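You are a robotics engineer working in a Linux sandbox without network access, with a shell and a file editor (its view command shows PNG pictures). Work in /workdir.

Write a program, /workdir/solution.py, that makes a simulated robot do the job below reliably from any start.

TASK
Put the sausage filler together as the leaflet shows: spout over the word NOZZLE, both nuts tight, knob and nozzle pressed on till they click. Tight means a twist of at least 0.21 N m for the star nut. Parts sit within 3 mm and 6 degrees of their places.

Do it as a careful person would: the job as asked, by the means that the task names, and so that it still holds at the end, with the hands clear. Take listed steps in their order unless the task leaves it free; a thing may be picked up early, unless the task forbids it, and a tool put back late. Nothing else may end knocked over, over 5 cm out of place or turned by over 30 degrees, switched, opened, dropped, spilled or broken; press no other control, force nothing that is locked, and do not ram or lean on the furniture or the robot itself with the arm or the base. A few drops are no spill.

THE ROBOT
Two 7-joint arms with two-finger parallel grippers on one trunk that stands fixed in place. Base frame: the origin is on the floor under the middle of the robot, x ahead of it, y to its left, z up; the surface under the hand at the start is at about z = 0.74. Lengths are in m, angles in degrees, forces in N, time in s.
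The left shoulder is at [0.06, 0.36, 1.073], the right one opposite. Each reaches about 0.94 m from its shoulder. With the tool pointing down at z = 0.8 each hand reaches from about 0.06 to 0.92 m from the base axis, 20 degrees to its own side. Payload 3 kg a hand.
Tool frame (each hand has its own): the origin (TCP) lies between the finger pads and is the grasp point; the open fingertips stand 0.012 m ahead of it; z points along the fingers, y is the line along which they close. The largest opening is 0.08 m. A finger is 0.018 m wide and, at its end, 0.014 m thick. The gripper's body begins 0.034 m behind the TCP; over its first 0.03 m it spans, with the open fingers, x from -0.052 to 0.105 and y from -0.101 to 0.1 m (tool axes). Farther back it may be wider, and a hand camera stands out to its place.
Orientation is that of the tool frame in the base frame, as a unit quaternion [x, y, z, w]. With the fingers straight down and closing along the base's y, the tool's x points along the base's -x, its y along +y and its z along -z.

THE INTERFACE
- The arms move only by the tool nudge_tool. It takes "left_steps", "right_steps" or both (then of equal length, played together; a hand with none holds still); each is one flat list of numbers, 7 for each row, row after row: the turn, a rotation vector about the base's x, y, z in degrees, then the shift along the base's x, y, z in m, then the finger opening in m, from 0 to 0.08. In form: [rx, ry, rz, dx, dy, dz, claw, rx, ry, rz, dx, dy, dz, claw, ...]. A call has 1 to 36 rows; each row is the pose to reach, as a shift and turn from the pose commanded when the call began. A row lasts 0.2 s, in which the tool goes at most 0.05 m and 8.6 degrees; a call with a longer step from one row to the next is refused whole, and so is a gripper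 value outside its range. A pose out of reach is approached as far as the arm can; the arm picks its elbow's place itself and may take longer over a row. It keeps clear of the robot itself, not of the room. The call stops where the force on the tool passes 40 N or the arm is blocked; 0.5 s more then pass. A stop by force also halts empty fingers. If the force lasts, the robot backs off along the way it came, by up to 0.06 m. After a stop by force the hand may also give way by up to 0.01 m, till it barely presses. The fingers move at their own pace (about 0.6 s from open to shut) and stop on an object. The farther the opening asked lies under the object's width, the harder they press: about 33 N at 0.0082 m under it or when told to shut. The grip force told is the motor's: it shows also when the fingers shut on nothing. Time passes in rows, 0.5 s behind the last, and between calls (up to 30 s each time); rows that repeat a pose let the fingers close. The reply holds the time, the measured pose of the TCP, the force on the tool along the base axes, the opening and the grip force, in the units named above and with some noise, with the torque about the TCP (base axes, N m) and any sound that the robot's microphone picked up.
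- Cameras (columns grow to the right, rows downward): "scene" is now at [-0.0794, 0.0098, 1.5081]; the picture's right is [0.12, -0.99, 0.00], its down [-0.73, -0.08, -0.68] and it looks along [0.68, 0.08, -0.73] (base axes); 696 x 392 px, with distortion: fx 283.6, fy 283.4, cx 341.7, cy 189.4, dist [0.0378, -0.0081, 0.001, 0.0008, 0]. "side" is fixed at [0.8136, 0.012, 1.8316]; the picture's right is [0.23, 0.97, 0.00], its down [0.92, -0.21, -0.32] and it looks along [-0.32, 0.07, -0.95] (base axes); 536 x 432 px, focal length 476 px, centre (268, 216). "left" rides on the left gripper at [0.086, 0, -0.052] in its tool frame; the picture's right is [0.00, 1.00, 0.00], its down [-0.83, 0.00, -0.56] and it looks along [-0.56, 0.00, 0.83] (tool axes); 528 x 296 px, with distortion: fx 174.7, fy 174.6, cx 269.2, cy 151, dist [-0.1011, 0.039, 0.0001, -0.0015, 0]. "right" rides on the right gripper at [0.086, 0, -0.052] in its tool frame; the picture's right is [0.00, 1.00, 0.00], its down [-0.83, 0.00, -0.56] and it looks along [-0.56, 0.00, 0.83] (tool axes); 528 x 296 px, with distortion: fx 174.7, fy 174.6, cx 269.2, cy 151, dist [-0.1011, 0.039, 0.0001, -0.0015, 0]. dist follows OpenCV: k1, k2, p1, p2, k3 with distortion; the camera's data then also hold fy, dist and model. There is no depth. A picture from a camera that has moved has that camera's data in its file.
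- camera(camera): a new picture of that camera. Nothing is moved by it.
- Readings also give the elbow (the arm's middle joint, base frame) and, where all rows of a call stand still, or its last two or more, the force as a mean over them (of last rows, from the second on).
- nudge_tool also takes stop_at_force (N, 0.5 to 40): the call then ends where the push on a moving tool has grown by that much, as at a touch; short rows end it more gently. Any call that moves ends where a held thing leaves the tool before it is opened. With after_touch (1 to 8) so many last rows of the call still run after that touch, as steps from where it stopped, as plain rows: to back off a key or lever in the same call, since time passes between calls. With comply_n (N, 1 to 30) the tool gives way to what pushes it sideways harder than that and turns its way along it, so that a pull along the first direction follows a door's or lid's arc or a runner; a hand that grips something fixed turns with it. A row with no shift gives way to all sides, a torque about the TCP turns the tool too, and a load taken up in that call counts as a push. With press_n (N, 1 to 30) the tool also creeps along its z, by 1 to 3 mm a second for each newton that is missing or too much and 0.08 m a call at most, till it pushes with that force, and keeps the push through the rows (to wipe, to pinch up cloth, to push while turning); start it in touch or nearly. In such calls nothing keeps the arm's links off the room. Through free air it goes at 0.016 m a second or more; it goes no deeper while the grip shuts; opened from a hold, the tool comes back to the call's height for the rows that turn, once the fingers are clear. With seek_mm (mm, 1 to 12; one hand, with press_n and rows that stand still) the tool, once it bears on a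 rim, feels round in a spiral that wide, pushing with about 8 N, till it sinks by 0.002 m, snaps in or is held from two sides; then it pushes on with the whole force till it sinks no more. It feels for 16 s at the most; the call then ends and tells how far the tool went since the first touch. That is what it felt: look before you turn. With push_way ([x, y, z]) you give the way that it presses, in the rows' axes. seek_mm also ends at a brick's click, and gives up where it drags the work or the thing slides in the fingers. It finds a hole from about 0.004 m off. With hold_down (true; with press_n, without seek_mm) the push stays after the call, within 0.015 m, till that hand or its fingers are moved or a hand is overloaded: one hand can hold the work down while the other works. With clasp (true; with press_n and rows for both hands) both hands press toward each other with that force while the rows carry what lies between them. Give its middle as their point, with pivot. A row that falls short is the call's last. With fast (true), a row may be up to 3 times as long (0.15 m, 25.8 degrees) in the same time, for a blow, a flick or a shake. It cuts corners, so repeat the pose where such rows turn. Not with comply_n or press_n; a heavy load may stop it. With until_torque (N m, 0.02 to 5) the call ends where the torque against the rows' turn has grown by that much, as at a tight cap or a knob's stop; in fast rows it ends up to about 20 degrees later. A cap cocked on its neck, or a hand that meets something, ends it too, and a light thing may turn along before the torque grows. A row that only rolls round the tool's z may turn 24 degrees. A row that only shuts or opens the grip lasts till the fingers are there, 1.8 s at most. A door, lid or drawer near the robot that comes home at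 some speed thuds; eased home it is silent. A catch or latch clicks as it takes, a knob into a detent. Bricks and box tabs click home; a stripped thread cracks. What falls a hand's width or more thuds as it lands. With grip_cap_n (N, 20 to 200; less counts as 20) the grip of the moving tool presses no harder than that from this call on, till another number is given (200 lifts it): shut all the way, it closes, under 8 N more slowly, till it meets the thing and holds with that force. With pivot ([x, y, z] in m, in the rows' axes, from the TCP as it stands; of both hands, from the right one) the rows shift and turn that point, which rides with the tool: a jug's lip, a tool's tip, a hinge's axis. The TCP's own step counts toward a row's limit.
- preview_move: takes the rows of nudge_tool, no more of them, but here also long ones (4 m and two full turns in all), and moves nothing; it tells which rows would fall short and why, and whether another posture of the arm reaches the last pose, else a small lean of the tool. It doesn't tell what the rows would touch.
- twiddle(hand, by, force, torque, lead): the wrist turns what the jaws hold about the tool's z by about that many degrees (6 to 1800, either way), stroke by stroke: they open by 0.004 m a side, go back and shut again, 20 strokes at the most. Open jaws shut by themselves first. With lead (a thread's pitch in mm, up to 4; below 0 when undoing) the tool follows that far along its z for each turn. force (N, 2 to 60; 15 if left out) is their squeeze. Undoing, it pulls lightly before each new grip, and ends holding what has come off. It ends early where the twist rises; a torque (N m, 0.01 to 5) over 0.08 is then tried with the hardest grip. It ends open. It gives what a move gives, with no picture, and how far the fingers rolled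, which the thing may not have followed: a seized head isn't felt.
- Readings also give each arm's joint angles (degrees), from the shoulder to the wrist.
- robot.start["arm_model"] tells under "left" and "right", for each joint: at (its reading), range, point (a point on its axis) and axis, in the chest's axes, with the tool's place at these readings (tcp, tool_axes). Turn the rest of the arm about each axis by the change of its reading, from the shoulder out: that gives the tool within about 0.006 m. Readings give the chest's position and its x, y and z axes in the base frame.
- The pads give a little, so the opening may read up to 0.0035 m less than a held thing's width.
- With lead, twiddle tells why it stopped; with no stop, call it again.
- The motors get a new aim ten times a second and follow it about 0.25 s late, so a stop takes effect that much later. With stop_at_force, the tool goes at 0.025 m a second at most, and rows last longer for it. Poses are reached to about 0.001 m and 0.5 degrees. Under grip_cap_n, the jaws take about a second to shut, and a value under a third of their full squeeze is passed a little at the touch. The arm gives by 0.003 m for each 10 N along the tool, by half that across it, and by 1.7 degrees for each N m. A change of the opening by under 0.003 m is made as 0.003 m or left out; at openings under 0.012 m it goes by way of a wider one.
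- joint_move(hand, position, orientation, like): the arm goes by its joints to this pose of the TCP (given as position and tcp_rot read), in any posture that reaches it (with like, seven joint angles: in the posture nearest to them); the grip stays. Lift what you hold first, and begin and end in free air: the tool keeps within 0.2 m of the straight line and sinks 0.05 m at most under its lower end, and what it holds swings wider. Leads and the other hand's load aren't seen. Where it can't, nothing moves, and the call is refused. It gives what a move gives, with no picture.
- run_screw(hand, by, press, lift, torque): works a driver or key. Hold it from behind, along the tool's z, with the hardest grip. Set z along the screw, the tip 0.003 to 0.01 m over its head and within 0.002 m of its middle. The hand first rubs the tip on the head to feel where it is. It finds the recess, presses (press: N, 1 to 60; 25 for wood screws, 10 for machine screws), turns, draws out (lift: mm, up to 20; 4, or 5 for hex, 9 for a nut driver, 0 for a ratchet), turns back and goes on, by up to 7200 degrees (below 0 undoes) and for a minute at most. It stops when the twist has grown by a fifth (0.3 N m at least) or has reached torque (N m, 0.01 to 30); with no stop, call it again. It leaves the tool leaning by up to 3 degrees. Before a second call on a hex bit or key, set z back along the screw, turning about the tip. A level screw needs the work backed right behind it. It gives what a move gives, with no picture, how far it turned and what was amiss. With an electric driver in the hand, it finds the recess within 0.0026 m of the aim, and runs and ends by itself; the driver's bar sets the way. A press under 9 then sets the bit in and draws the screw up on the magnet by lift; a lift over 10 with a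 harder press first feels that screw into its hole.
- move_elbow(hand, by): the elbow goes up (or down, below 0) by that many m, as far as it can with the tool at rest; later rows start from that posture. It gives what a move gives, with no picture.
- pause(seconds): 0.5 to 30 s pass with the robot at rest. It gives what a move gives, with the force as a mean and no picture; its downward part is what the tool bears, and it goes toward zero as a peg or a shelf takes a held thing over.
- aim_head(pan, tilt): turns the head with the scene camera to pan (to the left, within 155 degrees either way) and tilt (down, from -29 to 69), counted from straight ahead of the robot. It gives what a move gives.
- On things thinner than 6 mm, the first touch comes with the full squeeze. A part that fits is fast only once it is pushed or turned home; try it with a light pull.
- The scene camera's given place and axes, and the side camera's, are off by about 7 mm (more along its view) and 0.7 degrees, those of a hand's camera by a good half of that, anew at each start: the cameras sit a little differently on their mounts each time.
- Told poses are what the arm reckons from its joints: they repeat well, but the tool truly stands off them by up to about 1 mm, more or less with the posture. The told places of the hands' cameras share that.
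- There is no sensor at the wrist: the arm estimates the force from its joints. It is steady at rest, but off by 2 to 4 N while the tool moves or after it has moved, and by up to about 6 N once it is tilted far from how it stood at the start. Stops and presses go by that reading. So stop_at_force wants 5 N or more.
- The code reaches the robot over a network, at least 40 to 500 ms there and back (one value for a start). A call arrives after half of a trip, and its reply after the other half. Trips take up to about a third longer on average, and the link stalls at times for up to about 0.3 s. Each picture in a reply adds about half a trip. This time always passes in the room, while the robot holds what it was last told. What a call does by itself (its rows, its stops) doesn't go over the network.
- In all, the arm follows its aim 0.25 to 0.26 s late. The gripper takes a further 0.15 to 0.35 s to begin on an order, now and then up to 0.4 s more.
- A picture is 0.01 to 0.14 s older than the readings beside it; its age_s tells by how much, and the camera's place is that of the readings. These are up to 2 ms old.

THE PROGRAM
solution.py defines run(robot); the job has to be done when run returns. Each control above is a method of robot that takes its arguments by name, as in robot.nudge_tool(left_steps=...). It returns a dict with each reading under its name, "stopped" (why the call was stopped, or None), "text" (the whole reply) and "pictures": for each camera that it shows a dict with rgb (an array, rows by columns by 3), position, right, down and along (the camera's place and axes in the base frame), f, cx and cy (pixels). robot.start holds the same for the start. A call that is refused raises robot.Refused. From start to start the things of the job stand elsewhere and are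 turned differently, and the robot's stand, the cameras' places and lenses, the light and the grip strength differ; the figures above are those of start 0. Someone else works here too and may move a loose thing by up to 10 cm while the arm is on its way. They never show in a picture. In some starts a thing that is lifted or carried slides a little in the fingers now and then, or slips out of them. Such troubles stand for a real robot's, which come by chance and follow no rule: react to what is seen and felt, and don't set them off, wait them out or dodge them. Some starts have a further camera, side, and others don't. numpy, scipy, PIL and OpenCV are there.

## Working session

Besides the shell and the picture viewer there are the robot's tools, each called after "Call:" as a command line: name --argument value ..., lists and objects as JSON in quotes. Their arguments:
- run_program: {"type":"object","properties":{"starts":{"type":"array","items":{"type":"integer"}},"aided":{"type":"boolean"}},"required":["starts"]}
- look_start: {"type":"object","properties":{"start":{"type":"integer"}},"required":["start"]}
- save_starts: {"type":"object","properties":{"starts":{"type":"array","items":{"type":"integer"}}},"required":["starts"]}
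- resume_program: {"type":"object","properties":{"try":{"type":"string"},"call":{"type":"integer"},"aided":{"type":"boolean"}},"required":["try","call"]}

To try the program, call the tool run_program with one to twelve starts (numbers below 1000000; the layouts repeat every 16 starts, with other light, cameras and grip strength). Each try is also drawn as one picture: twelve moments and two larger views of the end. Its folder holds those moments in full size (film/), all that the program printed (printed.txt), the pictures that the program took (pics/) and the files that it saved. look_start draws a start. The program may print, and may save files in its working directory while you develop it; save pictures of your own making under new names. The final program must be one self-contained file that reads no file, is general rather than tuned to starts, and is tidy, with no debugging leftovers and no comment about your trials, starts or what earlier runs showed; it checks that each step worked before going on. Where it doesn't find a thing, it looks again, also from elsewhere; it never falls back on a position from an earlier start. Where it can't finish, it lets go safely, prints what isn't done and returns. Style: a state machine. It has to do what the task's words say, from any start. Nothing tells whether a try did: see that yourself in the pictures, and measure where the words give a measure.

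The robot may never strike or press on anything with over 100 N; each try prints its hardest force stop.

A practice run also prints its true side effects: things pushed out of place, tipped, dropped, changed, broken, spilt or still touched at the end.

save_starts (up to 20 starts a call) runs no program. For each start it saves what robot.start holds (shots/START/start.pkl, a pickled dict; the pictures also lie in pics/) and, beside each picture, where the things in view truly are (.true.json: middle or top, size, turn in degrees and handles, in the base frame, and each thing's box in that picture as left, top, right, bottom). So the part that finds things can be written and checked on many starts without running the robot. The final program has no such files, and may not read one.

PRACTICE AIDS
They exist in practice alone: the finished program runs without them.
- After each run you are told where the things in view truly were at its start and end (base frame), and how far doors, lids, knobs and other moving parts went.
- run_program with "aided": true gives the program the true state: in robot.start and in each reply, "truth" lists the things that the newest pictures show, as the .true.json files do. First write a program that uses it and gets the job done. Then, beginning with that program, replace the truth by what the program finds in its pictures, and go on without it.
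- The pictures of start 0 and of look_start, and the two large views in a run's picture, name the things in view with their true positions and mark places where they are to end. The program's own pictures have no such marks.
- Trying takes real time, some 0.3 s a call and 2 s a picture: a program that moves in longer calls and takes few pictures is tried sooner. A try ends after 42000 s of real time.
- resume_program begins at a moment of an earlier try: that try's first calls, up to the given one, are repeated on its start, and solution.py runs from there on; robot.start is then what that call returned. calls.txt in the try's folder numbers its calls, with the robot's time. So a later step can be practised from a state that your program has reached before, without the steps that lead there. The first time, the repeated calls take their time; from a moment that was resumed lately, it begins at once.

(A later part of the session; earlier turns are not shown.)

```bash
cd /workdir && cat src/35_find.py src/40_arm.py
```

```text
# ---------------------------------------------------------------- finding things

SURE = 0.32


def likeness(kind, tones):
    looks = LOOKS[kind]
    return 1 / (1 + np.sum(((tones - looks.tone) / looks.spread) ** 2, -1) / 3) ** 2


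def colour_match(kind, place, views, others, unseen):
    """From 0 to 1: how well the part's visible faces have its colour; `unseen` where none is visible."""
    shape, matches = SHAPES[kind], []
    points, normals = apply(place, shape.painted[:, :3]), shape.painted[:, 3:] @ place[:3, :3].T
    for view in views:
        facing = points[np.sum(normals * unit(view.eye - points), 1) > 0.3]
        facing = facing[::len(facing) // 80 + 1]
        facing = facing[view.sees(facing, [*others, (shape, place)])]
        if len(facing) > 5:
            matches.append(likeness(kind, view.tones(facing)).mean())
    return float(np.mean(matches)) if matches else unseen


def merit(kind, place, views, others, unseen=0.0):
    """How well the part at this place explains the views, by its edges and its colour."""
    return agreement(SHAPES[kind], place, views, others) * math.sqrt(colour_match(kind, place, views, others, unseen))


def nearest(views, point, count):
    showing = [view for view in views if view.sees(point[None])[0] and view.shows(view.project(point[None]), 12)[0]]
    return sorted(showing, key=lambda view: np.linalg.norm(view.eye - point))[:count]


class Mosaic:
    """Views laid together on level planes: what lies at a plane's height shows sharp in it."""
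    CELL, LAYER = 2.5 * MM, 6 * MM

    def __init__(self, views, low, high):
        self.views, self.low, self.planes = views, np.array(low[:2]), {}
        self.grid = np.dstack(np.meshgrid(*(np.arange(low[k], high[k], self.CELL) for k in (0, 1)), indexing="ij"))

    def plane(self, height):
        """The median tones at this height, and the mean edges as (cos, sin) of twice their normal's heading."""
        key = round(height / self.LAYER)
        if key not in self.planes:
            stack = np.full((len(self.views), *self.grid.shape[:2], 3), np.nan, np.float32)
            edges, count = np.zeros(self.grid.shape, np.float32), np.zeros(self.grid.shape[:2], np.float32)
            for layer, view in zip(stack, self.views):
                window = tuple(slice(*np.maximum((view.eye[k] + np.array([-0.42, 0.42]) - self.low[k]) / self.CELL, 0)
                                     .astype(int)) for k in (0, 1))
                if self.grid[window].size == 0:
                    continue
                points = np.insert(self.grid[window], 2, key * self.LAYER, 2)
                seen = (sample(view.clear, view.project(points)) > 0.99) & (unit(view.eye - points)[..., 2] > 0.6)
                seen = cv2.erode(np.uint8(seen), np.ones((3, 3))) > 0
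                tones = view.tones(points)
                gx, gy = (cv2.Sobel(tones, cv2.CV_32F, dx, 1 - dx) * np.float32([1, 2, 2]) / 8 for dx in (0, 1))
                field = np.dstack([np.sum(gx * gx - gy * gy, 2), np.sum(2 * gx * gy, 2)])
                strength = np.linalg.norm(field, axis=2, keepdims=True) ** 0.5 + 1e-6
                edges[window] += field / strength / (strength + EDGE) * seen[..., None]
                count[window] += seen
                layer[window][seen] = tones[seen]
            stack.sort(0)
            middle = [np.take_along_axis(stack, (k // 2)[None, ..., None].astype(int), 0)[0] for k in (count - 1, count)]
            edges = cv2.GaussianBlur(edges / (count[..., None] + 0.5), (0, 0), 0.8)
            self.planes[key] = np.nan_to_num(np.mean(middle, 0), nan=9.0), edges
        return self.planes[key]

    def cells(self, points):
        """The points as OpenCV's (column, row)."""
        return np.round((points[:, :2] - self.low) / self.CELL).astype(np.int32)[:, ::-1]

    def covered(self, others):
        taken = np.zeros(self.grid.shape[:2], np.uint8)
        for shape, place in others:
            cv2.fillConvexPoly(taken, cv2.convexHull(self.cells(apply(place, shape.cloud))), 1)
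        return taken > 0

    def response(self, kind, place):
        """For each cell, how well the part's outline and colour from above match with its origin moved there."""
        shape = SHAPES[kind]
        points, tangents, _ = shape.contour(apply(inverse(place), apply(place, shape.middle) + EZ), 160)
        points, tangents = apply(place, points), tangents @ place[:3, :3].T
        height = np.percentile(points[:, 2], 60)
        keep = (np.abs(points[:, 2] - height) < 12 * MM) & (np.abs(tangents[:, 2]) < 0.8)
        half = int(np.abs(apply(place, shape.cloud)[:, :2]).max() / self.CELL) + 2
        outline, face = np.zeros((2 * half + 1, 2 * half + 1, 2), np.float32), np.zeros((2 * half + 1,) * 2, np.float32)
        twice = 2 * np.arctan2(tangents[keep, 1], tangents[keep, 0])
        np.add.at(outline, tuple(np.round(points[keep, :2] / self.CELL).astype(int).T + half),
                  -np.c_[np.cos(twice), np.sin(twice)] / keep.sum())
        skin = np.round(apply(place, shape.painted[:, :3])[:, 1::-1] / self.CELL).astype(np.int32) + half
        cv2.fillConvexPoly(face, cv2.convexHull(skin), 1)
        tones, edges = self.plane(height)
        along = sum(cv2.filter2D(edges[..., k], -1, outline[..., k], borderType=cv2.BORDER_CONSTANT) for k in (0, 1))
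        return along * np.sqrt(np.maximum(cv2.filter2D(np.float32(likeness(kind, tones)), -1, face / face.sum()), 0))


def candidates(kind, mosaic, scene, others, tilt, count):
    """The likeliest places of a part that rests at this tilt."""
    on_board = scene.within_board(np.insert(mosaic.grid, 2, 0, 2))
    floors = [(scene.board_top, on_board > -12 * MM), (scene.table_top, on_board < 8 * MM)]
    if f"{kind} rests" in SHAPES:
        floors.append((scene.board_top + SHAPES[f"{kind} rests"].high[2], on_board > 0))
    period = PERIOD.get(kind, 1.0) % 360 + 1e-3 if tilt in (0, 180) else 360.0
    step = float(np.clip(0.45 / SHAPES[kind].radius, 7.5, 30))
    free = ~mosaic.covered(others)
    best, which, places = np.zeros(free.shape, np.float32), np.zeros(free.shape, int), []
    for height, possible in floors:
        for yaw in np.linspace(0, period, max(round(period / step), 1), endpoint=False):
            places.append(resting(kind, tilt, yaw, (0, 0, height)))
            score = mosaic.response(kind, places[-1]) * (possible & free)
            which[score > best] = len(places) - 1
            best = np.maximum(best, score)
    peaks = np.argwhere((best >= cv2.dilate(best, np.ones((9, 9)))) & (best > 0.03))
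    peaks = sorted(map(tuple, peaks), key=lambda cell: -best[cell])[:count]
    return [shifted(places[which[cell]], np.r_[mosaic.grid[cell], 0]) for cell in peaks]


def spout_turn(place, views, others):
    """By how much the head has to be turned about its axis for its spout to lie on the spout's gleam."""
    skin = SHAPES["spout"].skin[SHAPES["spout"].skin[:, 0] < -40 * MM]

    def gleam(degrees):
        head = spun(place, degrees)
        points, normals = apply(head, skin[:, :3]), skin[:, 3:] @ head[:3, :3].T
        total, count = 0.0, 15 * len(views)
        for view in views:
            ray = unit(points - view.eye)
            shown = points[(np.sum(normals * ray, 1) < -0.1) & view.sees(points, others)
                           & in_sight(points + ray * 0.09, view.eye, [(SHAPES["bowl"], head)])]
            strength = view.edge(*view.normals(shown, head[:3, 0]))
            total, count = total + np.sum(strength / (strength + EDGE)), count + len(shown)
        return total / count

    return max(range(-180, 180, 4), key=gleam)


def settle(kind, guess, views, others):
    """The part's place near the guess and its merit. It is taken as upright unless a tilt fits clearly better."""
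    shape = SHAPES[kind]
    views = nearest(views, apply(guess, shape.middle), 5)
    if kind == "head":
        guess = fit(shape, guess, views, leeway(4 * MM, 4), others, (4, 3, 2), 120)
        guess = spun(guess, spout_turn(guess, views, others))
    loose = fit(shape, guess, views, leeway(4 * MM, 12), others, most=120)
    score = merit(kind, loose, views, others)
    if angle(loose[:3, 2], EZ) < 12:
        upright = turned(loose, swing(loose[:3, 2], EZ), apply(loose, shape.middle))
        upright = fit(shape, upright, views, leeway(3 * MM, [0.05, 0.05, 8]), others, (2, 1.5, 1.2), 120)
        upright_score = merit(kind, upright, views, others)
        if upright_score > 0.93 * score:
            return upright, upright_score
    return loose, score


def toppled(kind, near, views, scene, others):
    """The likeliest places of a small part that lies toppled at about this point."""
    within = scene.within_board(near)
    floors = [scene.board_top] * bool(within > -12 * MM) + [scene.table_top] * bool(within < 12 * MM)
    guesses = [resting(kind, tilt, yaw, (*near[:2], floor)) for floor in floors for tilt in LOOKS[kind].rests[1:]
               for yaw in range(0, 72 if tilt == 180 else 360, 20)]
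    return search(SHAPES[kind], guesses, nearest(views, near, 4), lattice((10 * MM, 2 * MM), (10 * MM, 2 * MM), (0, 1)),
                  others, 60)[:5]


def relief(scene, part, corner, cells, cell):
    """A height map of what a falling part may come to rest on, from this corner."""
    heights = np.full((cells, cells), scene.table_top, np.float32)
    for thing in scene.fixtures[1:] + scene.fitted + scene.loose:
        if thing is not part and thing.pose is not None:
            skin = thing.shape.skin[:, :3]
            points = apply(thing.pose, skin[skin[:, 2] < 0.02] if thing.kind in ("stand", "plunger") else skin)
            index = np.round((points[:, :2] - corner) / cell).astype(int)
            inside = np.all((index >= 0) & (index < cells), 1)
            np.maximum.at(heights, tuple(index[inside].T), points[inside, 2])
    return cv2.morphologyEx(heights, cv2.MORPH_CLOSE, np.ones((3, 3)))


def perched(part, near, views, scene):
    """The likeliest places of a part that has fallen onto other things about this point."""
    kind, shape, cell, reach = part.kind, part.shape, 2 * MM, 36
    margin = int(shape.radius / cell) + 2
    heights = relief(scene, part, near[:2] - (reach + margin) * cell, 2 * (reach + margin) + 1, cell)
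    tilts = {max(rest + lean, 0) for rest in LOOKS[kind].rests for lean in (-20, 0, 10, 20, 30) if rest + lean <= 180}
    spins = range(0, 180, 15) if kind == "bar" else range(0, 360, 45) if kind == "head" else [0]
    ranked = []
    for tilt, spin in itertools.product(tilts, spins):
        for yaw in np.linspace(0, 360, math.ceil(math.sin(math.radians(tilt)) * shape.radius / 0.0015 + 0.1), endpoint=False):
            place = spun(resting(kind, tilt, yaw, (*near[:2], 0)), spin)
            place = shifted(place, (near - apply(place, shape.middle)) * (1, 1, 0))
            body = apply(place, shape.cloud[::len(shape.cloud) // 150 + 1])
            corners = np.round((body[:, :2] - near[:2]) / cell).astype(int) + margin
            drop = np.max([heights[i:i + 2 * reach + 1, k:k + 2 * reach + 1] - z for (i, k), z in zip(corners, body[:, 2])], 0)
            shifts = np.c_[lattice((reach * cell, cell), (reach * cell, cell)), drop.ravel()]
            shifts = shifts[shifts[:, 2] > scene.board_top + 3 * MM]
            if len(shifts):
                ranked.append(best_shift(kind, place, shifts, views))
    return [place for _, place in sorted(ranked, key=lambda found: -found[0])[:8]]


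def best_shift(kind, place, shifts, views):
    """The score and the place of the shift at which the part's colour and outline show best."""
    shape = SHAPES[kind]
    skin = apply(place, shape.painted[::len(shape.painted) // 12 + 1, :3])
    colour = np.mean([likeness(kind, view.tones(skin + shifts[:, None])).mean(1) for view in views], 0)
    likely = np.argsort(-colour)[:500]
    middle = np.median(shifts[likely], 0)
    outlines = [(view, outline_in(view, shape, shifted(place, middle), (), 50)) for view in views]
    votes = sum(edge_votes(view, points, normal, shifts[likely] - middle) for view, (points, _, normal, _) in outlines if len(points))
    score = votes * np.sqrt(colour[likely]) / (sum(len(outline[0]) for _, outline in outlines) + 5)
    return score.max(), shifted(place, shifts[likely[score.argmax()]])


def find(kind, mosaic, scene, others):
    """The best place of one such part in the mosaic and its merit."""
    first, *rests = LOOKS[kind].rests

    def settled(guesses):
        return sorted((settle(kind, guess, mosaic.views, others) for guess in guesses), key=lambda found: -found[1])

    found = settled(candidates(kind, mosaic, scene, others, first, 4))
    if rests and not (found and found[0][1] > SURE):
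        if SHAPES[kind].radius < 0.04:
            for place, _ in found[:3]:
                found += settled(toppled(kind, apply(place, SHAPES[kind].middle), mosaic.views, scene, others))
        else:
            for tilt in rests:
                found += settled(candidates(kind, mosaic, scene, others, tilt, 3))
    return max(found, key=lambda found: found[1], default=(None, 0.0))


# ---------------------------------------------------------------- arms

DOWN = np.diag([-1.0, 1.0, -1.0])
OPEN = 0.08
UPPER_ARM, FOREARM = 0.3266, 0.3928
# Where the left hand waits, and the middle of its arm's links then; mirrored for the right.
PARKED = np.array([0.62, 0.58, 1.07])
PARKED_LINKS = np.vstack([np.linspace([0.06, 0.36, 1.07], [0.19, 0.4, 1.37], 8), np.linspace([0.19, 0.4, 1.37], [0.6, 0.57, 1.28], 10)])


def attitude(yaw=0.0, tilt=0.0):
    """The tool's axes. At yaw 0 the camera is on the robot's side; a tilt of 34 makes it look straight down."""
    return turn(EZ, yaw) @ turn(EY, tilt) @ DOWN


def looking_at(target, rotation, distance):
    return pose(target - rotation @ apply(CAMERA, EZ * distance), rotation)


class Arm:
    """One arm with its gripper and camera. Its readings come from the rig's latest reply."""

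    def __init__(self, rig, side):
        self.rig, self.side = rig, side
        self.sign = 1 if side == "left" else -1
        self.claw = OPEN
        self.mount, self.grey = np.zeros(7), np.zeros(3)
        self.offset = np.zeros(3)
        chest = pose(rig.readings["chest position"], np.array(rig.readings["chest axes"]).T)
        self.shoulder = apply(chest, rig.readings["arm_model"][side]["point"][0])

    def reading(self, name):
        return self.rig.readings[f"{self.side}_{name}"]

    @property
    def pose(self):
        return pose(self.position, Rotation.from_quat(self.reading("tcp_rot")).as_matrix())

    @property
    def position(self):
        return self.reading("position") + self.offset

    @property
    def opening(self):
        return self.reading("width")

    @property
    def joints(self):
        return self.reading("joint angles")

    @property
    def force(self):
        return np.array(self.reading("contact_force"), float)

    def split(self, tool):
        """A pose's attitude as a lean from the vertical and a yaw, the yaw within the wrist's range."""
        lean = swing(-EZ, tool[:3, 2])
        middle = heading(tool[:3, 3] - self.shoulder) - 45.0 * self.sign
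        return rotvec(lean), middle + wrap(heading(lean.T @ tool[:3, 1]) - 90 - middle)

    def wrist(self, tool):
        """With the elbow up: the wrist's frame (the tool's, x toward the forearm) and the forearm's (z toward the elbow)."""
        knuckle = centre = apply(tool, [0, 0, -0.21])
        for _ in range(3):
            span, way = np.linalg.norm(centre - self.shoulder), unit(centre - self.shoulder)
            along = (UPPER_ARM ** 2 - FOREARM ** 2 + span ** 2) / (2 * span)
            elbow = self.shoulder + way * along + unit(EZ - way * way[2]) * math.sqrt(max(UPPER_ARM ** 2 - along ** 2, 0))
            across = unit(np.cross(tool[:3, 2], elbow - knuckle))
            centre = knuckle + 0.088 * np.cross(across, tool[:3, 2])
        return (pose(tool[:3, 3], frame_of(across, tool[:3, 2])),
                pose(centre, frame_of(-across * self.sign, unit(elbow - centre))))

    def slack(self, tool):
        """How far the pose lies within the arm's reach and clear of the waiting arm, in m; a joint's degree counts as a mm."""
        wrist, forearm = self.wrist(tool)
        reach, elbow = forearm[:3, 3] - self.shoulder, apply(forearm, EZ * FOREARM) - self.shoulder
        span, bearing = np.linalg.norm(reach), heading(reach)
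        roll = -heading(wrist[:3, :3].T @ tool[:3, 0])
        yaw = self.split(tool)[1] - heading(tool[:3, 3] - self.shoulder)
        spare = min(160 - abs(wrap(roll + 45 * self.sign)), 160 - abs(yaw + 45 * self.sign),
                    145 - angle(wrist[:3, 1], level(bearing + 90)))
        apart = np.linalg.norm(PARKED_LINKS * (1, -self.sign, 1) - apply(tool, [0, 0, -0.21]), axis=1).min()
        return min(UPPER_ARM + FOREARM - 0.015 - span, span - 0.2, spare * MM, elbow @ level(bearing) + 0.25, apart - 0.2)

    def awkwardness(self, tool):
        """A cost for rolling the wrist and the forearm far from their middles and for reaching over to the other arm's side."""
        bearing = heading(tool[:3, 3] - self.shoulder)
        roll, twist = self.split(tool)[1] - bearing + 25 * self.sign, angle(self.wrist(tool)[0][:3, 1], level(bearing + 90))
        return (roll / 110) ** 2 + (twist / 90) ** 2 + max(0.05 - self.sign * tool[1, 3], 0) * 5

    def boxes(self, tool, opening):
        """The fingers, the hand, the wrist and the forearm at this pose."""
        half = opening / 2 / MM
        fingers = [box(x0, x1, side * (half + y0), side * (half + y1), z0, z1)
                   for x0, x1, y0, y1, z0, z1 in FINGER_BOXES for side in (1, -1)]
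        wrist, forearm = self.wrist(tool)
        return placed(tool, fingers + HAND_BOXES) + placed(wrist, WRIST_BOXES) + placed(forearm, FOREARM_BOXES)

    def line(self, start, end, step=0.04, spin=7.5):
        """Poses from start to end, at most one row's way apart. The wrist turns the way that its stops allow."""
        (lean0, yaw0), (lean1, yaw1), now = self.split(start), self.split(end), self.split(self.pose)[1]
        if abs(wrap(yaw0 - now)) < 30:
            rolled = heading(self.position - self.shoulder) + self.sign * self.joints[6]
            yaw0 = rolled + wrap(yaw0 - rolled)
        if abs(wrap(yaw1 - yaw0)) < 30:
            yaw1 = yaw0 + wrap(yaw1 - yaw0)
        sweep = math.hypot(math.degrees(np.linalg.norm(lean1 - lean0)), yaw1 - yaw0) * 1.1
        count = max(1, math.ceil(np.linalg.norm(end[:3, 3] - start[:3, 3]) / step), math.ceil(sweep / spin))
        return [pose(start[:3, 3] + (end[:3, 3] - start[:3, 3]) * s,
                     Rotation.from_rotvec(lean0 + (lean1 - lean0) * s).as_matrix() @ attitude(yaw0 + (yaw1 - yaw0) * s))
                for s in np.arange(1, count + 1) / count]

    def at(self, target, within):
        return np.linalg.norm(self.position - target[:3, 3]) < within and turn_between(self.pose, target) < 4

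    def rows(self, poses):
        here = self.pose
        return {f"{self.side}_steps": [float(v) for t in poses for v in (
            *np.degrees(rotvec(t[:3, :3] @ here[:3, :3].T)), *(t[:3, 3] - here[:3, 3]), self.claw)]}

    def play(self, poses, **options):
        """Runs through the poses, as far as the arm follows them; tells why it stopped, or None."""
        while True:
            here = self.pose
            count = ([turn_between(here, t) > 150 for t in poses[:36]] + [True]).index(True, 1)
            stopped = self.rig.call("nudge_tool", **self.rows(poses[:count]), **options)["stopped"]
            if stopped or count == len(poses) or not self.at(poses[count - 1], 8 * MM):
                return stopped
            poses = self.line(self.pose, poses[count]) + poses[count + 1:]

    def path(self, targets, step=0.04, spin=7.5):
        """Rows through the targets, with a halt at each so that no corner is cut."""
        poses = [self.pose]
        for target in targets:
            poses += self.line(poses[-1], target, step, spin) + [target]
        return poses[1:]

    def move(self, *targets, claw=None, step=0.04, spin=7.5, **options):
        self.claw = self.claw if claw is None else float(np.clip(claw, 0, OPEN))
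        return self.play(self.path(targets, step, spin), **options)

    def shift(self, by, **options):
        return self.move(shifted(self.pose, by), **options)

    def grip(self, claw, **options):
        self.claw = float(np.clip(claw, 0, OPEN))
        self.play([self.pose] * 3, **options)

    def push(self, force, way, seconds=3.0, **options):
        """Presses along the way with this force."""
        return self.play([self.pose] * round(seconds / 0.2), press_n=float(force), push_way=[float(v) for v in way], **options)

    def relax(self, way):
        """Takes back the push that a press along the way has left."""
        give = 0.25 * MM * (1 + (way @ self.pose[:3, 2]) ** 2)
        self.shift(-way * give * max(-self.force @ way - 1, 0), step=4 * MM)

    @property
    def wound(self):
        """Whether the shoulder and the upper arm have turned far against each other."""
        return abs(self.joints[0]) > 75 or abs(self.joints[2]) > 60

    def unwind(self):
        """In free air: takes up the posture with the upper arm leaning forward, in which the shoulder has room to turn."""
        if self.wound or self.joints[1] < 0:
            self.rig.call("joint_move", hand=self.side, position=[float(v) for v in self.reading("position")],
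                          orientation=[float(v) for v in self.reading("tcp_rot")],
                          like=[-30.0 * self.sign, 20.0, 15.0 * self.sign, 95.0, 0.0, 65.0, 0.0])

    def look(self):
        picture = self.rig.call("camera", camera=self.side)["pictures"][self.side]
        view = View(picture, self.mount, self.opening, self.grey)
        self.offset = view.tool[:3, 3] - self.reading("position")
        return view


class Rig:
    """The robot's interface, with the latest readings and sounds."""

    def __init__(self, robot):
        self.robot = robot
        self.readings = dict(robot.start)
        self.clicks = self.slips = 0
        self.left, self.right = Arm(self, "left"), Arm(self, "right")
        self.arms = (self.left, self.right)

    def call(self, tool, **arguments):
        reply = getattr(self.robot, tool)(**arguments)
        self.readings.update(reply)
        self.clicks += any(line.startswith("heard") and ("snap" in line or "click" in line) for line in reply["text"].split("\n"))
        self.slips += "left the tool" in reply["text"]
        return reply
```

```bash
cd /workdir && cat src/45_plan.py
```

```text
# ---------------------------------------------------------------- steps and grips

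# A part's seat on its base. Along its way in, counted back from the seat: where it is clear of everything,
# where it enters and where the hand lets go; and the push (N) that seats it.
Step = namedtuple("Step", "name kind base seat clear mouth short push")
STEPS = [
    Step("outlet head", "head", "stand", at_mm(0, 0, 16), 12 * MM, 4 * MM, 0, 8),
    Step("sealing ring", "ring", "head", at_mm(0, 0, 33.5), 14 * MM, 14 * MM, 12.5 * MM, 0),
    Step("barrel", "barrel", "head", at_mm(0, 0, 38.5), 9 * MM, 9 * MM, 0, 14),
    Step("plunger", "plunger", "barrel", at_mm(0, 0, 0), 105 * MM, 105 * MM, 0, 28),
    Step("cross bar", "bar", "stand", at_mm(0, 0, 159.5), 62 * MM, 29 * MM, 0, 0),
    Step("guide bush", "bush", "plunger", at_mm(0, 0, 107), 60 * MM, 60 * MM, 0, 22),
    Step("right star nut", "nut", "stand", at_mm(0, -ROD_Y, 171.5), 17 * MM, 17 * MM, 7.3 * MM, 0),
    Step("left star nut", "nut", "stand", at_mm(0, ROD_Y, 171.5), 17 * MM, 17 * MM, 7.3 * MM, 0),
    Step("knob", "knob", "plunger", at_mm(0, 0, 154.3), 13 * MM, 13 * MM, 0, 28),
    Step("nozzle", "nozzle", "head", at_mm(-40, 0, 18.5, turn(EY, -90)), 16 * MM, 16 * MM, 0, 28),
]

# In mm: the height on the part's axis that the pads take, how far the TCP stays behind it,
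# how far it lies aside along the closing line, and the part's width there.
Grip = namedtuple("Grip", "height back aside width")
GRIPS = {"head": Grip(43, 5, 32.5, 5), "ring": Grip(5, 9.5, 26.5, 7), "barrel": Grip(95, 3, 0, 60),
         "plunger": Grip(158, 2, 0, 10), "bar": Grip(8, 7, 0, 36), "bush": Grip(18, 9, 0, 28), "nut": Grip(15, 8, 0, 31),
         "knob": Grip(20.5, 2, 0, 43), "nozzle": Grip(19.5, 4, 0, 26)}
RIGHTING_GRIPS = {"head": [Grip(40, 0, 0, 69)], "plunger": [Grip(42, 0, 0, 10)], "bush": [Grip(15, 0, 0, 28)],
                  "nozzle": [GRIPS["nozzle"], Grip(44, 0, 0, 19), Grip(58, 0, 0, 16)]}
# In mm: the height on the part at which the fingertips can press it home, and their opening for that.
BEARINGS = {"head": (47, 52), "ring": (5, 25), "barrel": (105, 44), "plunger": (167, 0), "bar": (12, 0), "bush": (20, 14),
            "nut": (22, 0), "knob": (30, 0), "nozzle": (85, 0)}
BAR_OFF_CENTRE = 35.0
PLAY = 19 * MM
HOVER = 0.06
AMPLE = 4 * MM
RUN_UP, LONGEST_SHOVE = 7 * MM, 0.06
NEVER = math.inf

Grasp = namedtuple("Grasp", "pose width cost")
Plan = namedtuple("Plan", "cost arm grasp direct room")


def grasp_of(grip, spin, lean=0.0, along=0.0):
    """A grasp, with the tool's pose in the part's frame."""
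    tool = spun(np.eye(4), spin) @ at_mm(along, grip.aside, grip.height, attitude(0, lean)) @ at_mm(0, 0, -grip.back)
    return Grasp(tool, grip.width * MM, 0.0)


def fitting_grasps(part):
    """The grasps with which the part can go straight into its seat."""
    grip = GRIPS[part.kind]
    if part.kind == "nozzle":
        return [grasp_of(grip, heading(part.pose[2, :3]), lean) for lean in (62, 65, 68)] if part.tilt > 60 else []
    if part.tilt > 25:
        return []
    if part.kind == "bar":
        return [grasp_of(grip, spin, lean, BAR_OFF_CENTRE)._replace(cost=lean / 5) for spin in (90, -90) for lean in (0, 10)]
    spins = range(-90, 270, 36) if part.kind == "nut" else range(0, 360, 15)
    return [grasp_of(grip, spin, lean) for lean in ((0, 15, -15) if part.kind == "plunger" else (0,)) for spin in spins]


def relay_grasps(part):
    """The grasps with which the part can be stood up or laid down elsewhere."""
    if part.tilt < 25:
        grip = GRIPS[part.kind]._replace(height=78, width=14) if part.kind == "nozzle" else GRIPS[part.kind]
        if part.kind == "bar":
            return [grasp_of(grip, spin, 0, along) for spin in (90, -90) for along in (-25, 0, 25)]
        spins = range(-90, 270, 36) if part.kind == "nut" else range(0, 360, 15)
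        return [grasp_of(grip, spin, lean) for spin in spins for lean in ((0,) if grip.aside else (0, 20, -20))]
    grasps, up = [], part.pose[2, :3]
    for grip, back, spin, lean in itertools.product(RIGHTING_GRIPS.get(part.kind, [GRIPS[part.kind]]), (2, 5, 8), (0, 180),
                                                    (-15, 0, 15, 25, 31, 38, 45, 52)):
        grasp = grasp_of(grip._replace(back=back), heading(up) + spin, (lean - part.tilt) if spin else (part.tilt - lean))
        for skew in (0, -20, 20, -35, 35, -45, 45) if part.kind == "nozzle" and lean < 20 else (0,):
            grasps.append(Grasp(turned(grasp.pose, turn(up, skew), EZ * grip.height * MM),
                                grasp.width + abs(skew) * 0.4 * MM, back / 6 + abs(skew) / 10 + (grip.width < 20)))
    return grasps


def held_by(grasp):
    """The part's pose in the tool's frame once the pads have turned it square to them."""
    held = inverse(grasp.pose)
    return turned(held, swing(held[:3, 2], held[:3, 2] * (1, 0, 1)), np.zeros(3))


def aligned(kind, seat, held, rotation):
    """The tool's pose that has the held part at its seat, as near to the rotation as the part's symmetry allows."""
    m = seat[:3, :3].T @ rotation @ held[:3, :3]
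    spin = math.degrees(math.atan2(m[1, 0] - m[0, 1], m[0, 0] + m[1, 1]))
    if kind in ("head", "bar"):
        spin -= wrap(spin, PERIOD[kind])
    return spun(seat, spin) @ inverse(held)


def load_box(part, held):
    return held @ pose(part.shape.middle), (part.shape.high - part.shape.low) / 2


def ridge(heights):
    """The indices of the corners of a string drawn taut over the heights."""
    corners = []
    for k, height in enumerate(heights):
        while len(corners) > 1 and heights[corners[-1]] < np.interp(corners[-1], (corners[-2], k), (heights[corners[-2]], height)) + 1e-6:
            corners.pop()
        corners.append(k)
    return corners


class Planner:
    """Chooses arms, grips and ways for handling one part, clear of everything else in the scene."""

    def __init__(self, scene, arms, part=None, busy=()):
        self.scene, self.arms, self.part = scene, arms, part
        rests = [thing for thing in scene.fixtures if part and thing.kind == f"{part.kind} rests" and not part.held
                 and part.tilt < 3 and flat(thing.middle - part.middle) < 0.01]
        self.cloud = np.vstack([scene.cloud(part, *rests), *(wires(arm.boxes(arm.pose, arm.opening)) for arm in busy)])
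        self.known = {}

    def room(self, boxes):
        """How far the boxes stay from the things, and from the board and the table."""
        edges = wires(boxes)
        near = np.all((self.cloud > edges.min(0) - 0.05) & (self.cloud < edges.max(0) + 0.05), 1)
        return min(gap(self.cloud[near], boxes), gap(edges, self.scene.walls)), gap(edges, self.scene.floors)

    def strain(self, arm, tool, opening, lift=HOVER):
        """The cost of coming down to this pose: low with room and reach to spare, NEVER without."""
        key = (arm.side, opening, lift, (np.round(tool, 4) + 0.0).tobytes())
            self.known[key] = NEVER
            slack = min(arm.slack(tool), arm.slack(raised(tool, lift)),
                        arm.slack(raised(tool, self.scene.rods_cleared + 0.02 - tool[2, 3])) + 5 * MM)
            if slack > 0:
                room, floor = self.room(arm.boxes(tool, opening))
                if min(room, floor) > 0.5 * MM:
                    room = min(room, self.room(arm.boxes(raised(tool, 0.03), opening))[0])
                if min(room, floor) > 0.5 * MM:
                    self.known[key] = (20 * MM / min(room + 2 * MM, 20 * MM) + 3 * MM / min(floor + MM, 4 * MM)
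                                       + max(0.04 - slack, 0) / 0.015 + arm.awkwardness(tool))

    def pick_cost(self, arm, grasp):
        if gap(self.part.shape.cloud, placed(grasp.pose, HAND_BOXES)) < 2 * MM:
            return NEVER
        tool = self.part.pose @ grasp.pose
        failures = sum(1 if turn_between(tool, tried) < 20 else 0.3 for hand, tried in self.part.failed if hand is arm)
        return (grasp.cost + angle(tool[:3, 2], -EZ) / 15 + 3 * failures
                + self.strain(arm, tool, min(grasp.width + PLAY, OPEN)))

    def seating(self, arm, step, held):
        """The cost and the tool's pose for bringing the part, held like this, into its seat."""
        if step.kind == "nut" and angle(held[:3, 2], -EZ) > 5:
            return NEVER, None
        seat = self.scene.seat(step)
        seat = shifted(seat, seat[:3, 2] * step.short)
        yaws = [0] if step.kind == "nozzle" else range(0, 360, 15)
        tools = [aligned(step.kind, seat, held, self.scene.stand.pose[:3, :3] @ attitude(yaw)) for yaw in yaws]
        opening = GRIPS[step.kind].width * MM + PLAY * 0.6
        lift = 0.06 if step.kind == "nozzle" else max(step.clear - step.short + 0.02, self.scene.rods_cleared - seat[2, 3])
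        return min(((self.strain(arm, tool, opening, lift), tool) for tool in tools), key=lambda found: found[0])

    def spots(self):
        """Places on the board that both arms reach and that have free room round them, the best first."""
        points = apply(self.scene.board, lattice((0.12, 0.02), (0.36, 0.02), (0, 1)))
        room = cKDTree(self.scene.cloud(self.part)[:, :2]).query(points[:, :2])[0]
        reach = [min(arm.slack(pose(point + EZ * 0.1, DOWN)) for arm in self.arms) for point in points]
        worth = (np.minimum(room, 0.08) + np.minimum(self.scene.within_board(points), 0.06) + np.clip(reach, -0.02, 0.03)
                 - 0.03 * np.linalg.norm(points - self.part.middle, axis=1))
        chosen = []
        for k in np.argsort(-worth):
            if room[k] > self.part.shape.high[0] + 0.015 and all(flat(points[k] - other) > 0.08 for other in chosen):
                chosen.append(points[k])
        return chosen[:3]

    def put_down(self, arm, held, width, spots):
        """The cost and the tool's pose for setting the held part on the board: upright, or else lying toward the robot."""
        part, best = self.part, (NEVER, None)
        axis, lying = DOWN @ held[:3, 2], float(np.clip(part.tilt, 60, 95))
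        for tilt, extra in [(95, 0)] if part.kind == "nozzle" else [(0, 0), (lying, 12)]:
            wanted = turn(EZ, heading(axis)) @ turn(EY, tilt) @ EZ
            full = angle(axis, wanted)
            for lean, (rank, spot), yaw in itertools.product(
                    sorted({min(full, most) for most in (62, 52, 45, 38, 31, 25)}, reverse=True), enumerate(spots), range(0, 360, 30)):
                if full - lean > (0.1 if part.shape.high[2] > 0.1 else 16):
                    continue
                rotation = turn(EZ, yaw) @ (turn(np.cross(axis, wanted), lean) @ DOWN if lean > 0.1 else DOWN)
                cost = extra + (full - lean) / 4 + lean / 20 + rank / 2 + (angle(rotation @ held[:3, 2], -EX) / 15 if tilt else 0)
                if cost + 1.7 < best[0]:
                    points = apply(pose(rotation=rotation) @ held, part.shape.cloud)
                    tool = pose(spot - np.r_[(points.min(0) + points.max(0))[:2] / 2, points[:, 2].min()], rotation)
                    if self.room([load_box(part, tool @ held)])[0] > 8 * MM:
                        cost += self.strain(arm, tool, min(width + PLAY, OPEN))
                        best = min(best, (cost, tool), key=lambda found: found[0])
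        return best

    def plan(self, step, direct):
        """The cheapest way to take the part up, either to fit it or to set it down better; None where there is none."""
        best = None
        spots = [] if direct else self.spots()
        grasps = fitting_grasps(self.part) if direct else relay_grasps(self.part)
        picks = [(self.pick_cost(arm, grasp), arm, grasp) for arm in self.arms for grasp in grasps]
        for cost, arm, grasp in sorted(picks, key=lambda pick: pick[0]):
            if cost + 2 >= (best.cost if best else NEVER):
                break
            held = held_by(grasp)
            cost += (self.seating(arm, step, held) if direct else self.put_down(arm, held, grasp.width, spots))[0]
            if cost < (best.cost if best else NEVER):
                room = self.room(arm.boxes(self.part.pose @ grasp.pose, min(grasp.width + PLAY, OPEN)))[0]
                best = Plan(cost, arm, grasp, direct, room)
        return best

    def pushers(self):
        """Arms and poses in which the shut fingers stand behind an end of the lying part, and the heading of its other end."""
        part, found = self.part, []
        floor = apply(part.pose, part.shape.cloud)[:, 2].min()
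        for end, arm, side, skew, lean in itertools.product((0, 1), self.arms, (90, -90), (0, 10, -10, 20, -20), range(-30, 31, 10)):
            centre = apply(part.pose, EZ * part.shape.high[2] * end)
            ahead = heading(part.middle - centre)
            tips = np.r_[centre[:2], floor + (3.5 + abs(lean) / 7) * MM] - level(ahead + skew) * (0.015 + RUN_UP)
            tool = pose(tips, attitude(ahead + side + skew, lean)) @ pose(-EZ * FINGERTIP)
            found.append((self.strain(arm, tool, 0.0) + abs(skew) / 12 + abs(lean) / 10, arm, tool, ahead))
        return [pusher for pusher in sorted(found, key=lambda pusher: pusher[0])[:16] if pusher[0] < NEVER]

    def shove(self):
        """The arm, its pose and the shift that push a part lying in a tight place to where it can be gripped, or None."""
        part, best = self.part, (NEVER, None)
        body, things = apply(part.pose, part.shape.cloud), cKDTree(self.cloud)
        grasps = [grasp_of(GRIPS[part.kind], heading(part.pose[2, :3]) + spin, sign * (part.tilt - lean))
                  for spin, sign in ((0, 1), (180, -1)) for lean in (0, 38)]

        def free(shift):
            points = body + shift
            return min(gap(points, self.scene.walls), things.query(points)[0].min(), gap(points + EZ * 6 * MM, self.scene.floors))

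        least = min(free(np.zeros(3)), 3 * MM) - 2 * MM
        for (cost, arm, tool, ahead), aside in itertools.product(self.pushers(), range(-30, 31, 5)):
            way = level(ahead + aside)
            for length in np.arange(0.02, 0.3, 0.02):
                total = cost + abs(aside) / 6 + length / 0.04
                if total >= best[0] or free(way * length) < least or self.strain(arm, shifted(tool, way * length), 0.0) == NEVER:
                    break
                if any(self.strain(hand, shifted(part.pose, way * (length - 0.015)) @ grasp.pose, grasp.width + PLAY) < 6
                       for hand in self.arms for grasp in grasps):
                    best = (total, (arm, tool, way * (min(length, LONGEST_SHOVE) + RUN_UP)))
        return best[1]

    def bearing(self, step):
        """The arm, its pose and its opening for pressing the part home with the fingertips."""
        height, opening = BEARINGS[step.kind]
        place = self.part.pose
        if step.kind == "nozzle":
            tools = [pose(apply(place, EZ * (height + 9) * MM), attitude(heading(place[:3, 2]) + yaw)) for yaw in (0, 180)]
        else:
            aside = BAR_OFF_CENTRE * (step.kind == "bar")
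            tools = [place @ at_mm(0, side * aside, height + FINGERTIP / MM, attitude(yaw))
                     for side in (1, -1) for yaw in range(0, 360, 15)]
        cost, arm, tool = min(((self.strain(arm, tool, opening * MM), arm, tool) for arm in self.arms for tool in tools),
                              key=lambda found: found[0])
        return (arm, tool, opening * MM) if cost < NEVER else None

    def viewpoints(self, points, others, count):
        """An arm and up to so many poses from which it sees the points past the others, from different sides."""
        found, chosen, centre = [], [], points.mean(0)
        lowest = self.scene.unknown_top() + FINGERTIP + 0.015
        for arm, distance, tilt, yaw in itertools.product(self.arms, (0.2, 0.26, 0.33), (5, 30), range(0, 360, 30)):
            tool = looking_at(centre, attitude(yaw, tilt), distance)
            if arm.slack(tool) > 0.015 and tool[2, 3] > lowest:
                share = in_sight(points, apply(tool, CAMERA[:3, 3]), others).mean()
                found += [(distance * 20 + arm.awkwardness(tool) - 5 * share, arm, tool)] * bool(share > 0.1)
        for _, arm, tool in sorted(found, key=lambda view: view[0]):
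            ray = apply(tool, CAMERA[:3, 3]) - centre
            if len(chosen) < count and all(hand is arm and angle(ray, other) > 25 for hand, _, other in chosen):
                if min(self.room(arm.boxes(tool, OPEN))) > 0.03 and self.route(arm, tool):
                    chosen.append((arm, tool, ray))
        return [(arm, tool) for arm, tool, _ in chosen]

    def route(self, arm, goal, load=()):
        """Waypoints to the goal: up, across as low as there is room, and down. None where there is no such way."""
        start = arm.pose
        stops = [start] + arm.line(start, goal, 0.03, 12)
        low, least = min(start[2, 3], goal[2, 3]), min(arm.slack(start), 0) - 6 * MM
        if flat(goal[:3, 3] - start[:3, 3]) > 0.06:
            sag = max([FINGERTIP, *(start[2, 3] - wires(placed(start, load))[:, 2] if load else [])])
            low = self.scene.loose_top(self.part) + sag + 0.015

        def height_for(stop):
            best = (6 * MM, None)
            for height in np.arange(low, 1.25, 0.015):
                tool = raised(stop, height - stop[2, 3])
                if arm.slack(tool) > least:
                    room = min(self.room(arm.boxes(tool, max(arm.claw, arm.opening)) + placed(tool, load)))
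                    best = max(best, (room, height), key=lambda found: found[0])
                    if room > 0.025:
                        break
            return best[1]

        needs = [height_for(stop) for stop in stops]
        if None in needs:
            return None
        needs = [max(needs[max(k - 1, 0):k + 2]) for k in range(len(needs))]
        needs[0], needs[-1] = max(needs[0], start[2, 3]), max(needs[-1], goal[2, 3])
        corners = ridge(needs)
        heights = np.interp(range(len(stops)), corners, [needs[k] for k in corners])
        tools = [raised(stop, height - stop[2, 3]) for stop, height in zip(stops, heights)]
        return [tools[k] for k in corners] + [goal] if min(map(arm.slack, tools)) > least - 6 * MM else None
```

```bash
cd /workdir && cat src/50_worker.py
```

```text
# ---------------------------------------------------------------- moving and looking

BOARD_TOP = 0.752
SEEN = 0.16
TOUCH = 7.0
# For the left hand, mirrored for the right: the spot looked at (from the stand), yaw, tilt, distance and opening.
SURVEY_VIEWS = [((-0.04, 0.34), 0, 20, 0.33, 0.08), ((0.02, 0.36), 45, 15, 0.33, 0.05), ((-0.08, 0.28), -70, 15, 0.33, 0.02),
                ((0.02, 0.08), -50, 20, 0.33, 0.065), ((-0.12, 0.08), 0, 25, 0.31, 0.035), ((0.0, 0.12), 0, 0, 0.37, 0.08)]


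class Setback(Exception):
    """Something went other than planned, so that the hands have to come clear and look again."""


class OutOfReach(Setback):
    """The hand met nothing, but can't get to where it was sent."""


class Slip(Setback):
    """The hand has lost its part."""


class Load:
    """A part in a hand: its pose in the tool's frame and the opening at which it is held."""

    def __init__(self, arm, part, held):
        self.arm, self.part, self.held, self.width = arm, part, held, arm.opening
        self.source, self.slips = arm.pose, arm.rig.slips
        self.best, self.landings = 1.0, 0
        part.held = True

    @property
    def pose(self):
        return self.arm.pose @ self.held

    @property
    def lost(self):
        return self.arm.opening < 0.4 * self.width or self.arm.rig.slips > self.slips


class Worker:
    """Moves the arms through the scene and keeps the scene up to date from what they see."""

    def __init__(self, robot):
        self.rig = Rig(robot)
        self.arms = self.rig.arms
        self.hand = self.arms[0]
        self.scene = self.load = None

    # ------------------------------------------------------------ moving

    def other(self, arm):
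        return self.arms[arm is self.arms[0]]

    def mind_load(self):
        if self.load and self.load.lost:
            part = self.load.part
            part.pose = self.load.pose
            part.held, self.load = False, None
            self.scene.drop(part)
            raise Slip(f"the {part.kind} slipped out of the fingers")

    def go(self, arm, *targets, within=3 * MM, **options):
        """Moves through free air."""
        stopped = arm.move(*targets, **options)
        self.mind_load()
        if not stopped and not arm.at(targets[-1], within) and np.linalg.norm(arm.position - targets[-1][:3, 3]) < 0.02:
            stopped = arm.move(targets[-1], **options)
            self.mind_load()
        if stopped:
            if self.scene:
                self.scene.stand.sure = False
                self.scene.struck_at = np.clip(arm.position[2], self.scene.struck_at, self.scene.rods_cleared)
            raise Setback(f"the {arm.side} hand met something")
        if not arm.at(targets[-1], 8 * MM):
            raise OutOfReach(f"the {arm.side} hand can't reach that far")

    def edge_to(self, arm, target):
        """Moves exactly to the target among things, slowly enough to stop at a touch."""
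        self.go(arm, target, within=0.3 * MM, step=5 * MM, spin=3, stop_at_force=10)

    def feel(self, arm, target, force=TOUCH, step=1.5 * MM):
        """Creeps toward the target; tells whether something stopped the hand."""
        stopped = arm.move(target, step=step, spin=2, stop_at_force=force)
        self.mind_load()
        return bool(stopped)

    def travel(self, arm, goal, claw=None, busy=()):
        """Goes to the goal over everything in the scene, with the other arm out of the way unless it is busy."""
        if not busy:
            self.park(self.other(arm))
            self.hand = arm
        self.cross(arm, goal, claw, busy)

    def cross(self, arm, goal, claw=None, busy=()):
        load = self.load if self.load and self.load.arm is arm else None
        arm.claw = arm.claw if claw is None else claw
        if self.scene is None:
            route = [raised(arm.pose, max(1.05 - arm.position[2], 0)), goal, goal]
        else:
            planner = Planner(self.scene, self.arms, load and load.part, busy)
            route = planner.route(arm, goal, [load_box(load.part, load.held)] if load else [])
        if route is None:
            raise OutOfReach(f"the {arm.side} hand has no free way")
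        self.go(arm, *route[:-1])
        if route[-2][2, 3] > goal[2, 3] + 0.1 * MM:
            self.go(arm, goal, step=0.015)

    def park(self, arm, busy=()):
        aside = pose(PARKED * (1, arm.sign, 1), attitude())
        if not arm.at(aside, 0.02):
            self.cross(arm, aside, busy=busy)
            arm.unwind()

    def let_go(self, way=EZ):
        """Opens the hand and draws it back along the way."""
        arm, part = self.load.arm, self.load.part
        opening, part.pose = self.load.width + PLAY * 0.7, self.load.pose
        part.held, self.load = False, None
        arm.grip(opening)
        if self.feel(arm, shifted(arm.pose, way * 0.045), 12, 5 * MM):
            raise Setback(f"the {arm.side} hand caught on something")

    # ------------------------------------------------------------ looking over the whole place

    def glimpse_stand(self):
        """Roughly where the stand is, by the head's camera."""
        views = [View(self.rig.readings["pictures"][camera]) for camera in ("scene", "left", "right")]
        for arm in self.arms:
            self.park(arm)
        for pan in (0, 25, -25):
            self.rig.call("aim_head", pan=pan, tilt=48)
            views.append(View(self.rig.call("camera", camera="scene")["pictures"]["scene"]))
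            score, stand = rough_stand(views, BOARD_TOP)
            if score > 0.3:
                return stand
        raise Setback("the stand is nowhere to be seen")

    def sweep(self, stand):
        """Views of the whole board, a group for each arm."""
        groups = []
        for arm in self.arms:
            groups.append([])
            self.park(self.other(arm))
            for (x, y), yaw, tilt, distance, opening in SURVEY_VIEWS:
                tool = looking_at(stand[:3, 3] + [x, y * arm.sign, 0.022], attitude(yaw * arm.sign, tilt), distance)
                if self.scene is None:
                    self.go(arm, tool, claw=opening)
                else:
                    self.cross(arm, raised(tool, 0.03), OPEN)
                groups[-1].append(arm.look())
        return groups

    def calibrate(self, groups):
        """Learns how the hands' cameras sit and what they make of grey; gives the stand's pose."""
        mounts = [rough_mount(views[:3]) for views in groups]
        for mount, views in zip(mounts, groups):
            for view in views:
                view.remount(mount)
        near = [view for views in groups for view in views[3:5]]
        stand = rough_stand(near, BOARD_TOP)[1]
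        stand = search(SHAPES["stand"], [spun(stand, yaw) for yaw in range(-4, 5, 2)], near,
                       lattice((6 * MM, 2 * MM), (6 * MM, 2 * MM), (12 * MM, 3 * MM)))[0]
        mounts, stand = calibrate(groups, mounts, stand)
        if agreement(SHAPES["stand"], stand, near) < SURE:
            raise Setback("the stand doesn't show clearly")
        band = lattice((0.085, 0.005), (0.12, 0.005), (0, 1))
        band = apply(stand, band[np.max(np.abs(band[:, :2]) - SHAPES["stand"].high[:2], 1) > 0.01])
        for arm, mount in zip(self.arms, mounts):
            arm.mount = mount
        self.balance(groups, band)
        return facing_the_word(near, stand)

    def balance(self, groups, points):
        """Takes the colour at these points of the board for each camera's grey."""
        for arm, views in zip(self.arms, groups):
            arm.grey = views[0].grey + np.median(np.vstack([view.tones(points[view.sees(points)]) for view in views]), 0)
            for view in views:
                view.grey = arm.grey.astype(np.float32)

    def take_stock(self, groups, stand):
        """Builds the scene from the survey's views."""
        views = groups[0] + groups[1]
        board = find_board(views, stand)
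        board = spun(board, 180) if board[0, 0] < 0 else board
        self.balance(groups, apply(board, lattice((0.14, 0.02), (0.4, 0.02), (0, 1))))
        scene = Scene(board, find_leaflet(groups[0][3:] + groups[1][3:], board), stand)
        mosaic = Mosaic(views, *scene.bounds)
        for kind in [*list(LOOKS)[1:], "nut"]:
            place, score = find(kind, mosaic, scene, scene.others())
            thing = Thing(kind, scene.grounded(kind, place) if score > SEEN else None)
            thing.sure = score > SURE and thing.tilt < 25
            if kind == "holder":
                scene.fixtures += [thing] * bool(score > SEEN)
            else:
                scene.loose.append(thing)
            if f"{kind} rests" in SHAPES and thing.pose is not None and place[2, 3] > scene.board_top + 4 * MM:
                axes = place if kind == "bar" else board
                scene.fixtures.append(Thing(f"{kind} rests", pose([*place[:2, 3], scene.board_top], axes[:3, :3])))
        return scene

    # ------------------------------------------------------------ looking at one thing

    def views_of(self, points, part, count):
        """New views of these points of the part, from different sides."""
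        views, points = [], points[::len(points) // 40 + 1]
        for arm, tool in Planner(self.scene, self.arms).viewpoints(points, self.scene.others(part), count):
            try:
                self.travel(arm, tool, OPEN)
            except OutOfReach:
                continue
            views.append(arm.look())
        return views

    def look_closely(self, part):
        """Looks for a loose part round where it was last seen; tells whether it showed."""
        if part.pose is None:
            return False
        scene = self.scene
        centre = np.r_[part.middle[:2], scene.board_top + 0.02 if part.fell else min(part.middle[2], part.pose[2, 3] + 0.01)]
        for _ in range(2):
            spread = 0.06 if part.fell else 0.01
            views = self.views_of(centre + lattice((spread, spread), (spread, spread), (0, 1)), part, 3 + part.fell)
            if not views:
                return False
            others = scene.others(part)
            found = [settle(part.kind, part.pose, views, others)]
            if found[0][1] < SURE:
                found.append(find(part.kind, Mosaic(views, centre - 0.16, centre + 0.16), scene, others))
            if part.fell and max(score for _, score in found) < SURE:
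                found += [settle(part.kind, guess, views, others) for guess in perched(part, centre, views[:3], scene)]
            place, score = max(found, key=lambda candidate: candidate[1])
            if score < SEEN:
                return False
            part.pose = scene.grounded(part.kind, place)
            if flat(part.middle - centre) < 0.04 and not part.fell:
                break
            centre, part.fell = np.r_[part.middle[:2], min(part.middle[2], part.pose[2, 3] + 0.01)], False
        part.pose = robot_side_up(part)
        part.sure = score > 1.5 * SEEN
        return part.sure

    def look_everywhere(self, part, mistaken):
        """Takes the likeliest place on the whole board for the part's, other than the mistaken ones."""
        groups = self.sweep(self.scene.stand.pose)
        views = groups[0] + groups[1]
        self.track_stand(views)
        part.fell = False
        part.pose = find(part.kind, Mosaic(views, *self.scene.bounds), self.scene,
                         self.scene.others(part) + [(part.shape, place) for place in mistaken])[0]

    def follow(self, part, views, least):
        """Refines a loose part's place; tells whether the newest view still shows it there, at least so well."""
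        others = self.scene.others(part)
        prior = leeway([3 * MM, 3 * MM, 0.02 * MM], [0.02, 0.02, 5]) if part.square else leeway([3 * MM, 3 * MM, 0.7 * MM], 4)
        place = fit(part.shape, part.pose, views, prior, others)
        nearby = search(part.shape, [part.pose], views[-1:], lattice((0.02, 0.001), (0.02, 0.001), (0, 1)), others)[0]
        score, rival = (agreement(part.shape, t, views[-1:], others) for t in (place, fit(part.shape, nearby, views[-1:], prior, others)))
        part.sure = score > max(least, 0.8 * rival)
        if part.sure:
            part.pose = place
        return part.sure

    def notice_changes(self, view, part):
        """Doubts the other loose parts that this view should show clearly and doesn't."""
        for thing in self.scene.loose:
            if thing is not part and thing.sure and flat(thing.middle - part.middle) < 0.25:
                others = self.scene.others(thing)
                if view.sees(apply(thing.pose, thing.shape.cloud), others).mean() > 0.8:
                    place = fit(thing.shape, thing.pose, [view], leeway([2 * MM, 2 * MM, MM], [0.1, 0.1, 3]), others, most=120)
                    thing.sure = merit(thing.kind, place, [view], others) > 0.6 * SEEN

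    def track_stand(self, views):
        """Refines the place of the stand with all that is on it; tells whether the views show it there."""
        scene = self.scene
        filler = Assembly([(thing.shape, thing.pose) for thing in scene.fitted])
        others = scene.others(*scene.fitted)
        slid = search(filler, [spun(scene.stand.pose, yaw) for yaw in range(-9, 10, 3)], views,
                      lattice((0.022, 0.002), (0.022, 0.002), (0, 1)), others, 50)[0]
        place, slid = (fit(filler, guess, views, leeway([3 * MM, 3 * MM, 0.3 * MM], [0.02, 0.02, 2]), others)
                       for guess in (scene.stand.pose, slid))
        score, rival = (agreement(filler, t, views, others) for t in (place, slid))
        if rival > 1.1 * score:
            place, score = slid, rival
        scene.stand.sure = score > 0.3
        if scene.stand.sure:
            scene.move_stand(place)
        return scene.stand.sure

    def refind_stand(self):
        """Looks for the stand afresh, taking it to be turned by less than a right angle."""
        scene = self.scene
        groups = self.sweep(scene.stand.pose)
        near = groups[0][3:] + groups[1][3:]
        score, place = rough_stand(near, scene.board_top)
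        if score > 0.1:
            scene.move_stand(max(place, spun(place, 180), key=lambda t: t[:3, 0] @ scene.stand.pose[:3, 0]))
        return self.track_stand(near)

    def see_load(self, view):
        """Refines how the held part sits in the hand, where it may have slid or turned between the pads."""
        load, axes = self.load, view.tool[:3, :3]
        shape, others = load.part.shape, self.scene.others(load.part)
        expected = view.tool @ load.held
        pads = inverse(load.held)[:3, 3]

        def fitted(guess, degrees):
            place = fit(shape, guess, [view], leeway([2 * MM, MM, MM], degrees, axes), others, pivot=pads)
            return agreement(shape, place, [view], others), place

        score, place = fitted(expected, [0.5, 1, 3])
        if score < 0.9 * load.best:
            guesses = [turned(expected, turn(axes[:, 1], tilt), view.tool[:3, 3]) for tilt in range(-30, 31, 3)]
            shifts = lattice((9 * MM, MM), (0, 1), (12 * MM, MM)) @ axes.T
            slid = max((fitted(guess, [1, 3, 3]) for guess in search(shape, guesses, [view], shifts, others)[:4]),
                       key=lambda found: found[0])
            if slid[0] > 1.1 * score:
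                score, place = slid
        load.best = max(load.best, score) if load.best < 1 else score
        load.held, load.part.pose, view.carried = inverse(view.tool) @ place, place, [(shape, place)]
        return score
```

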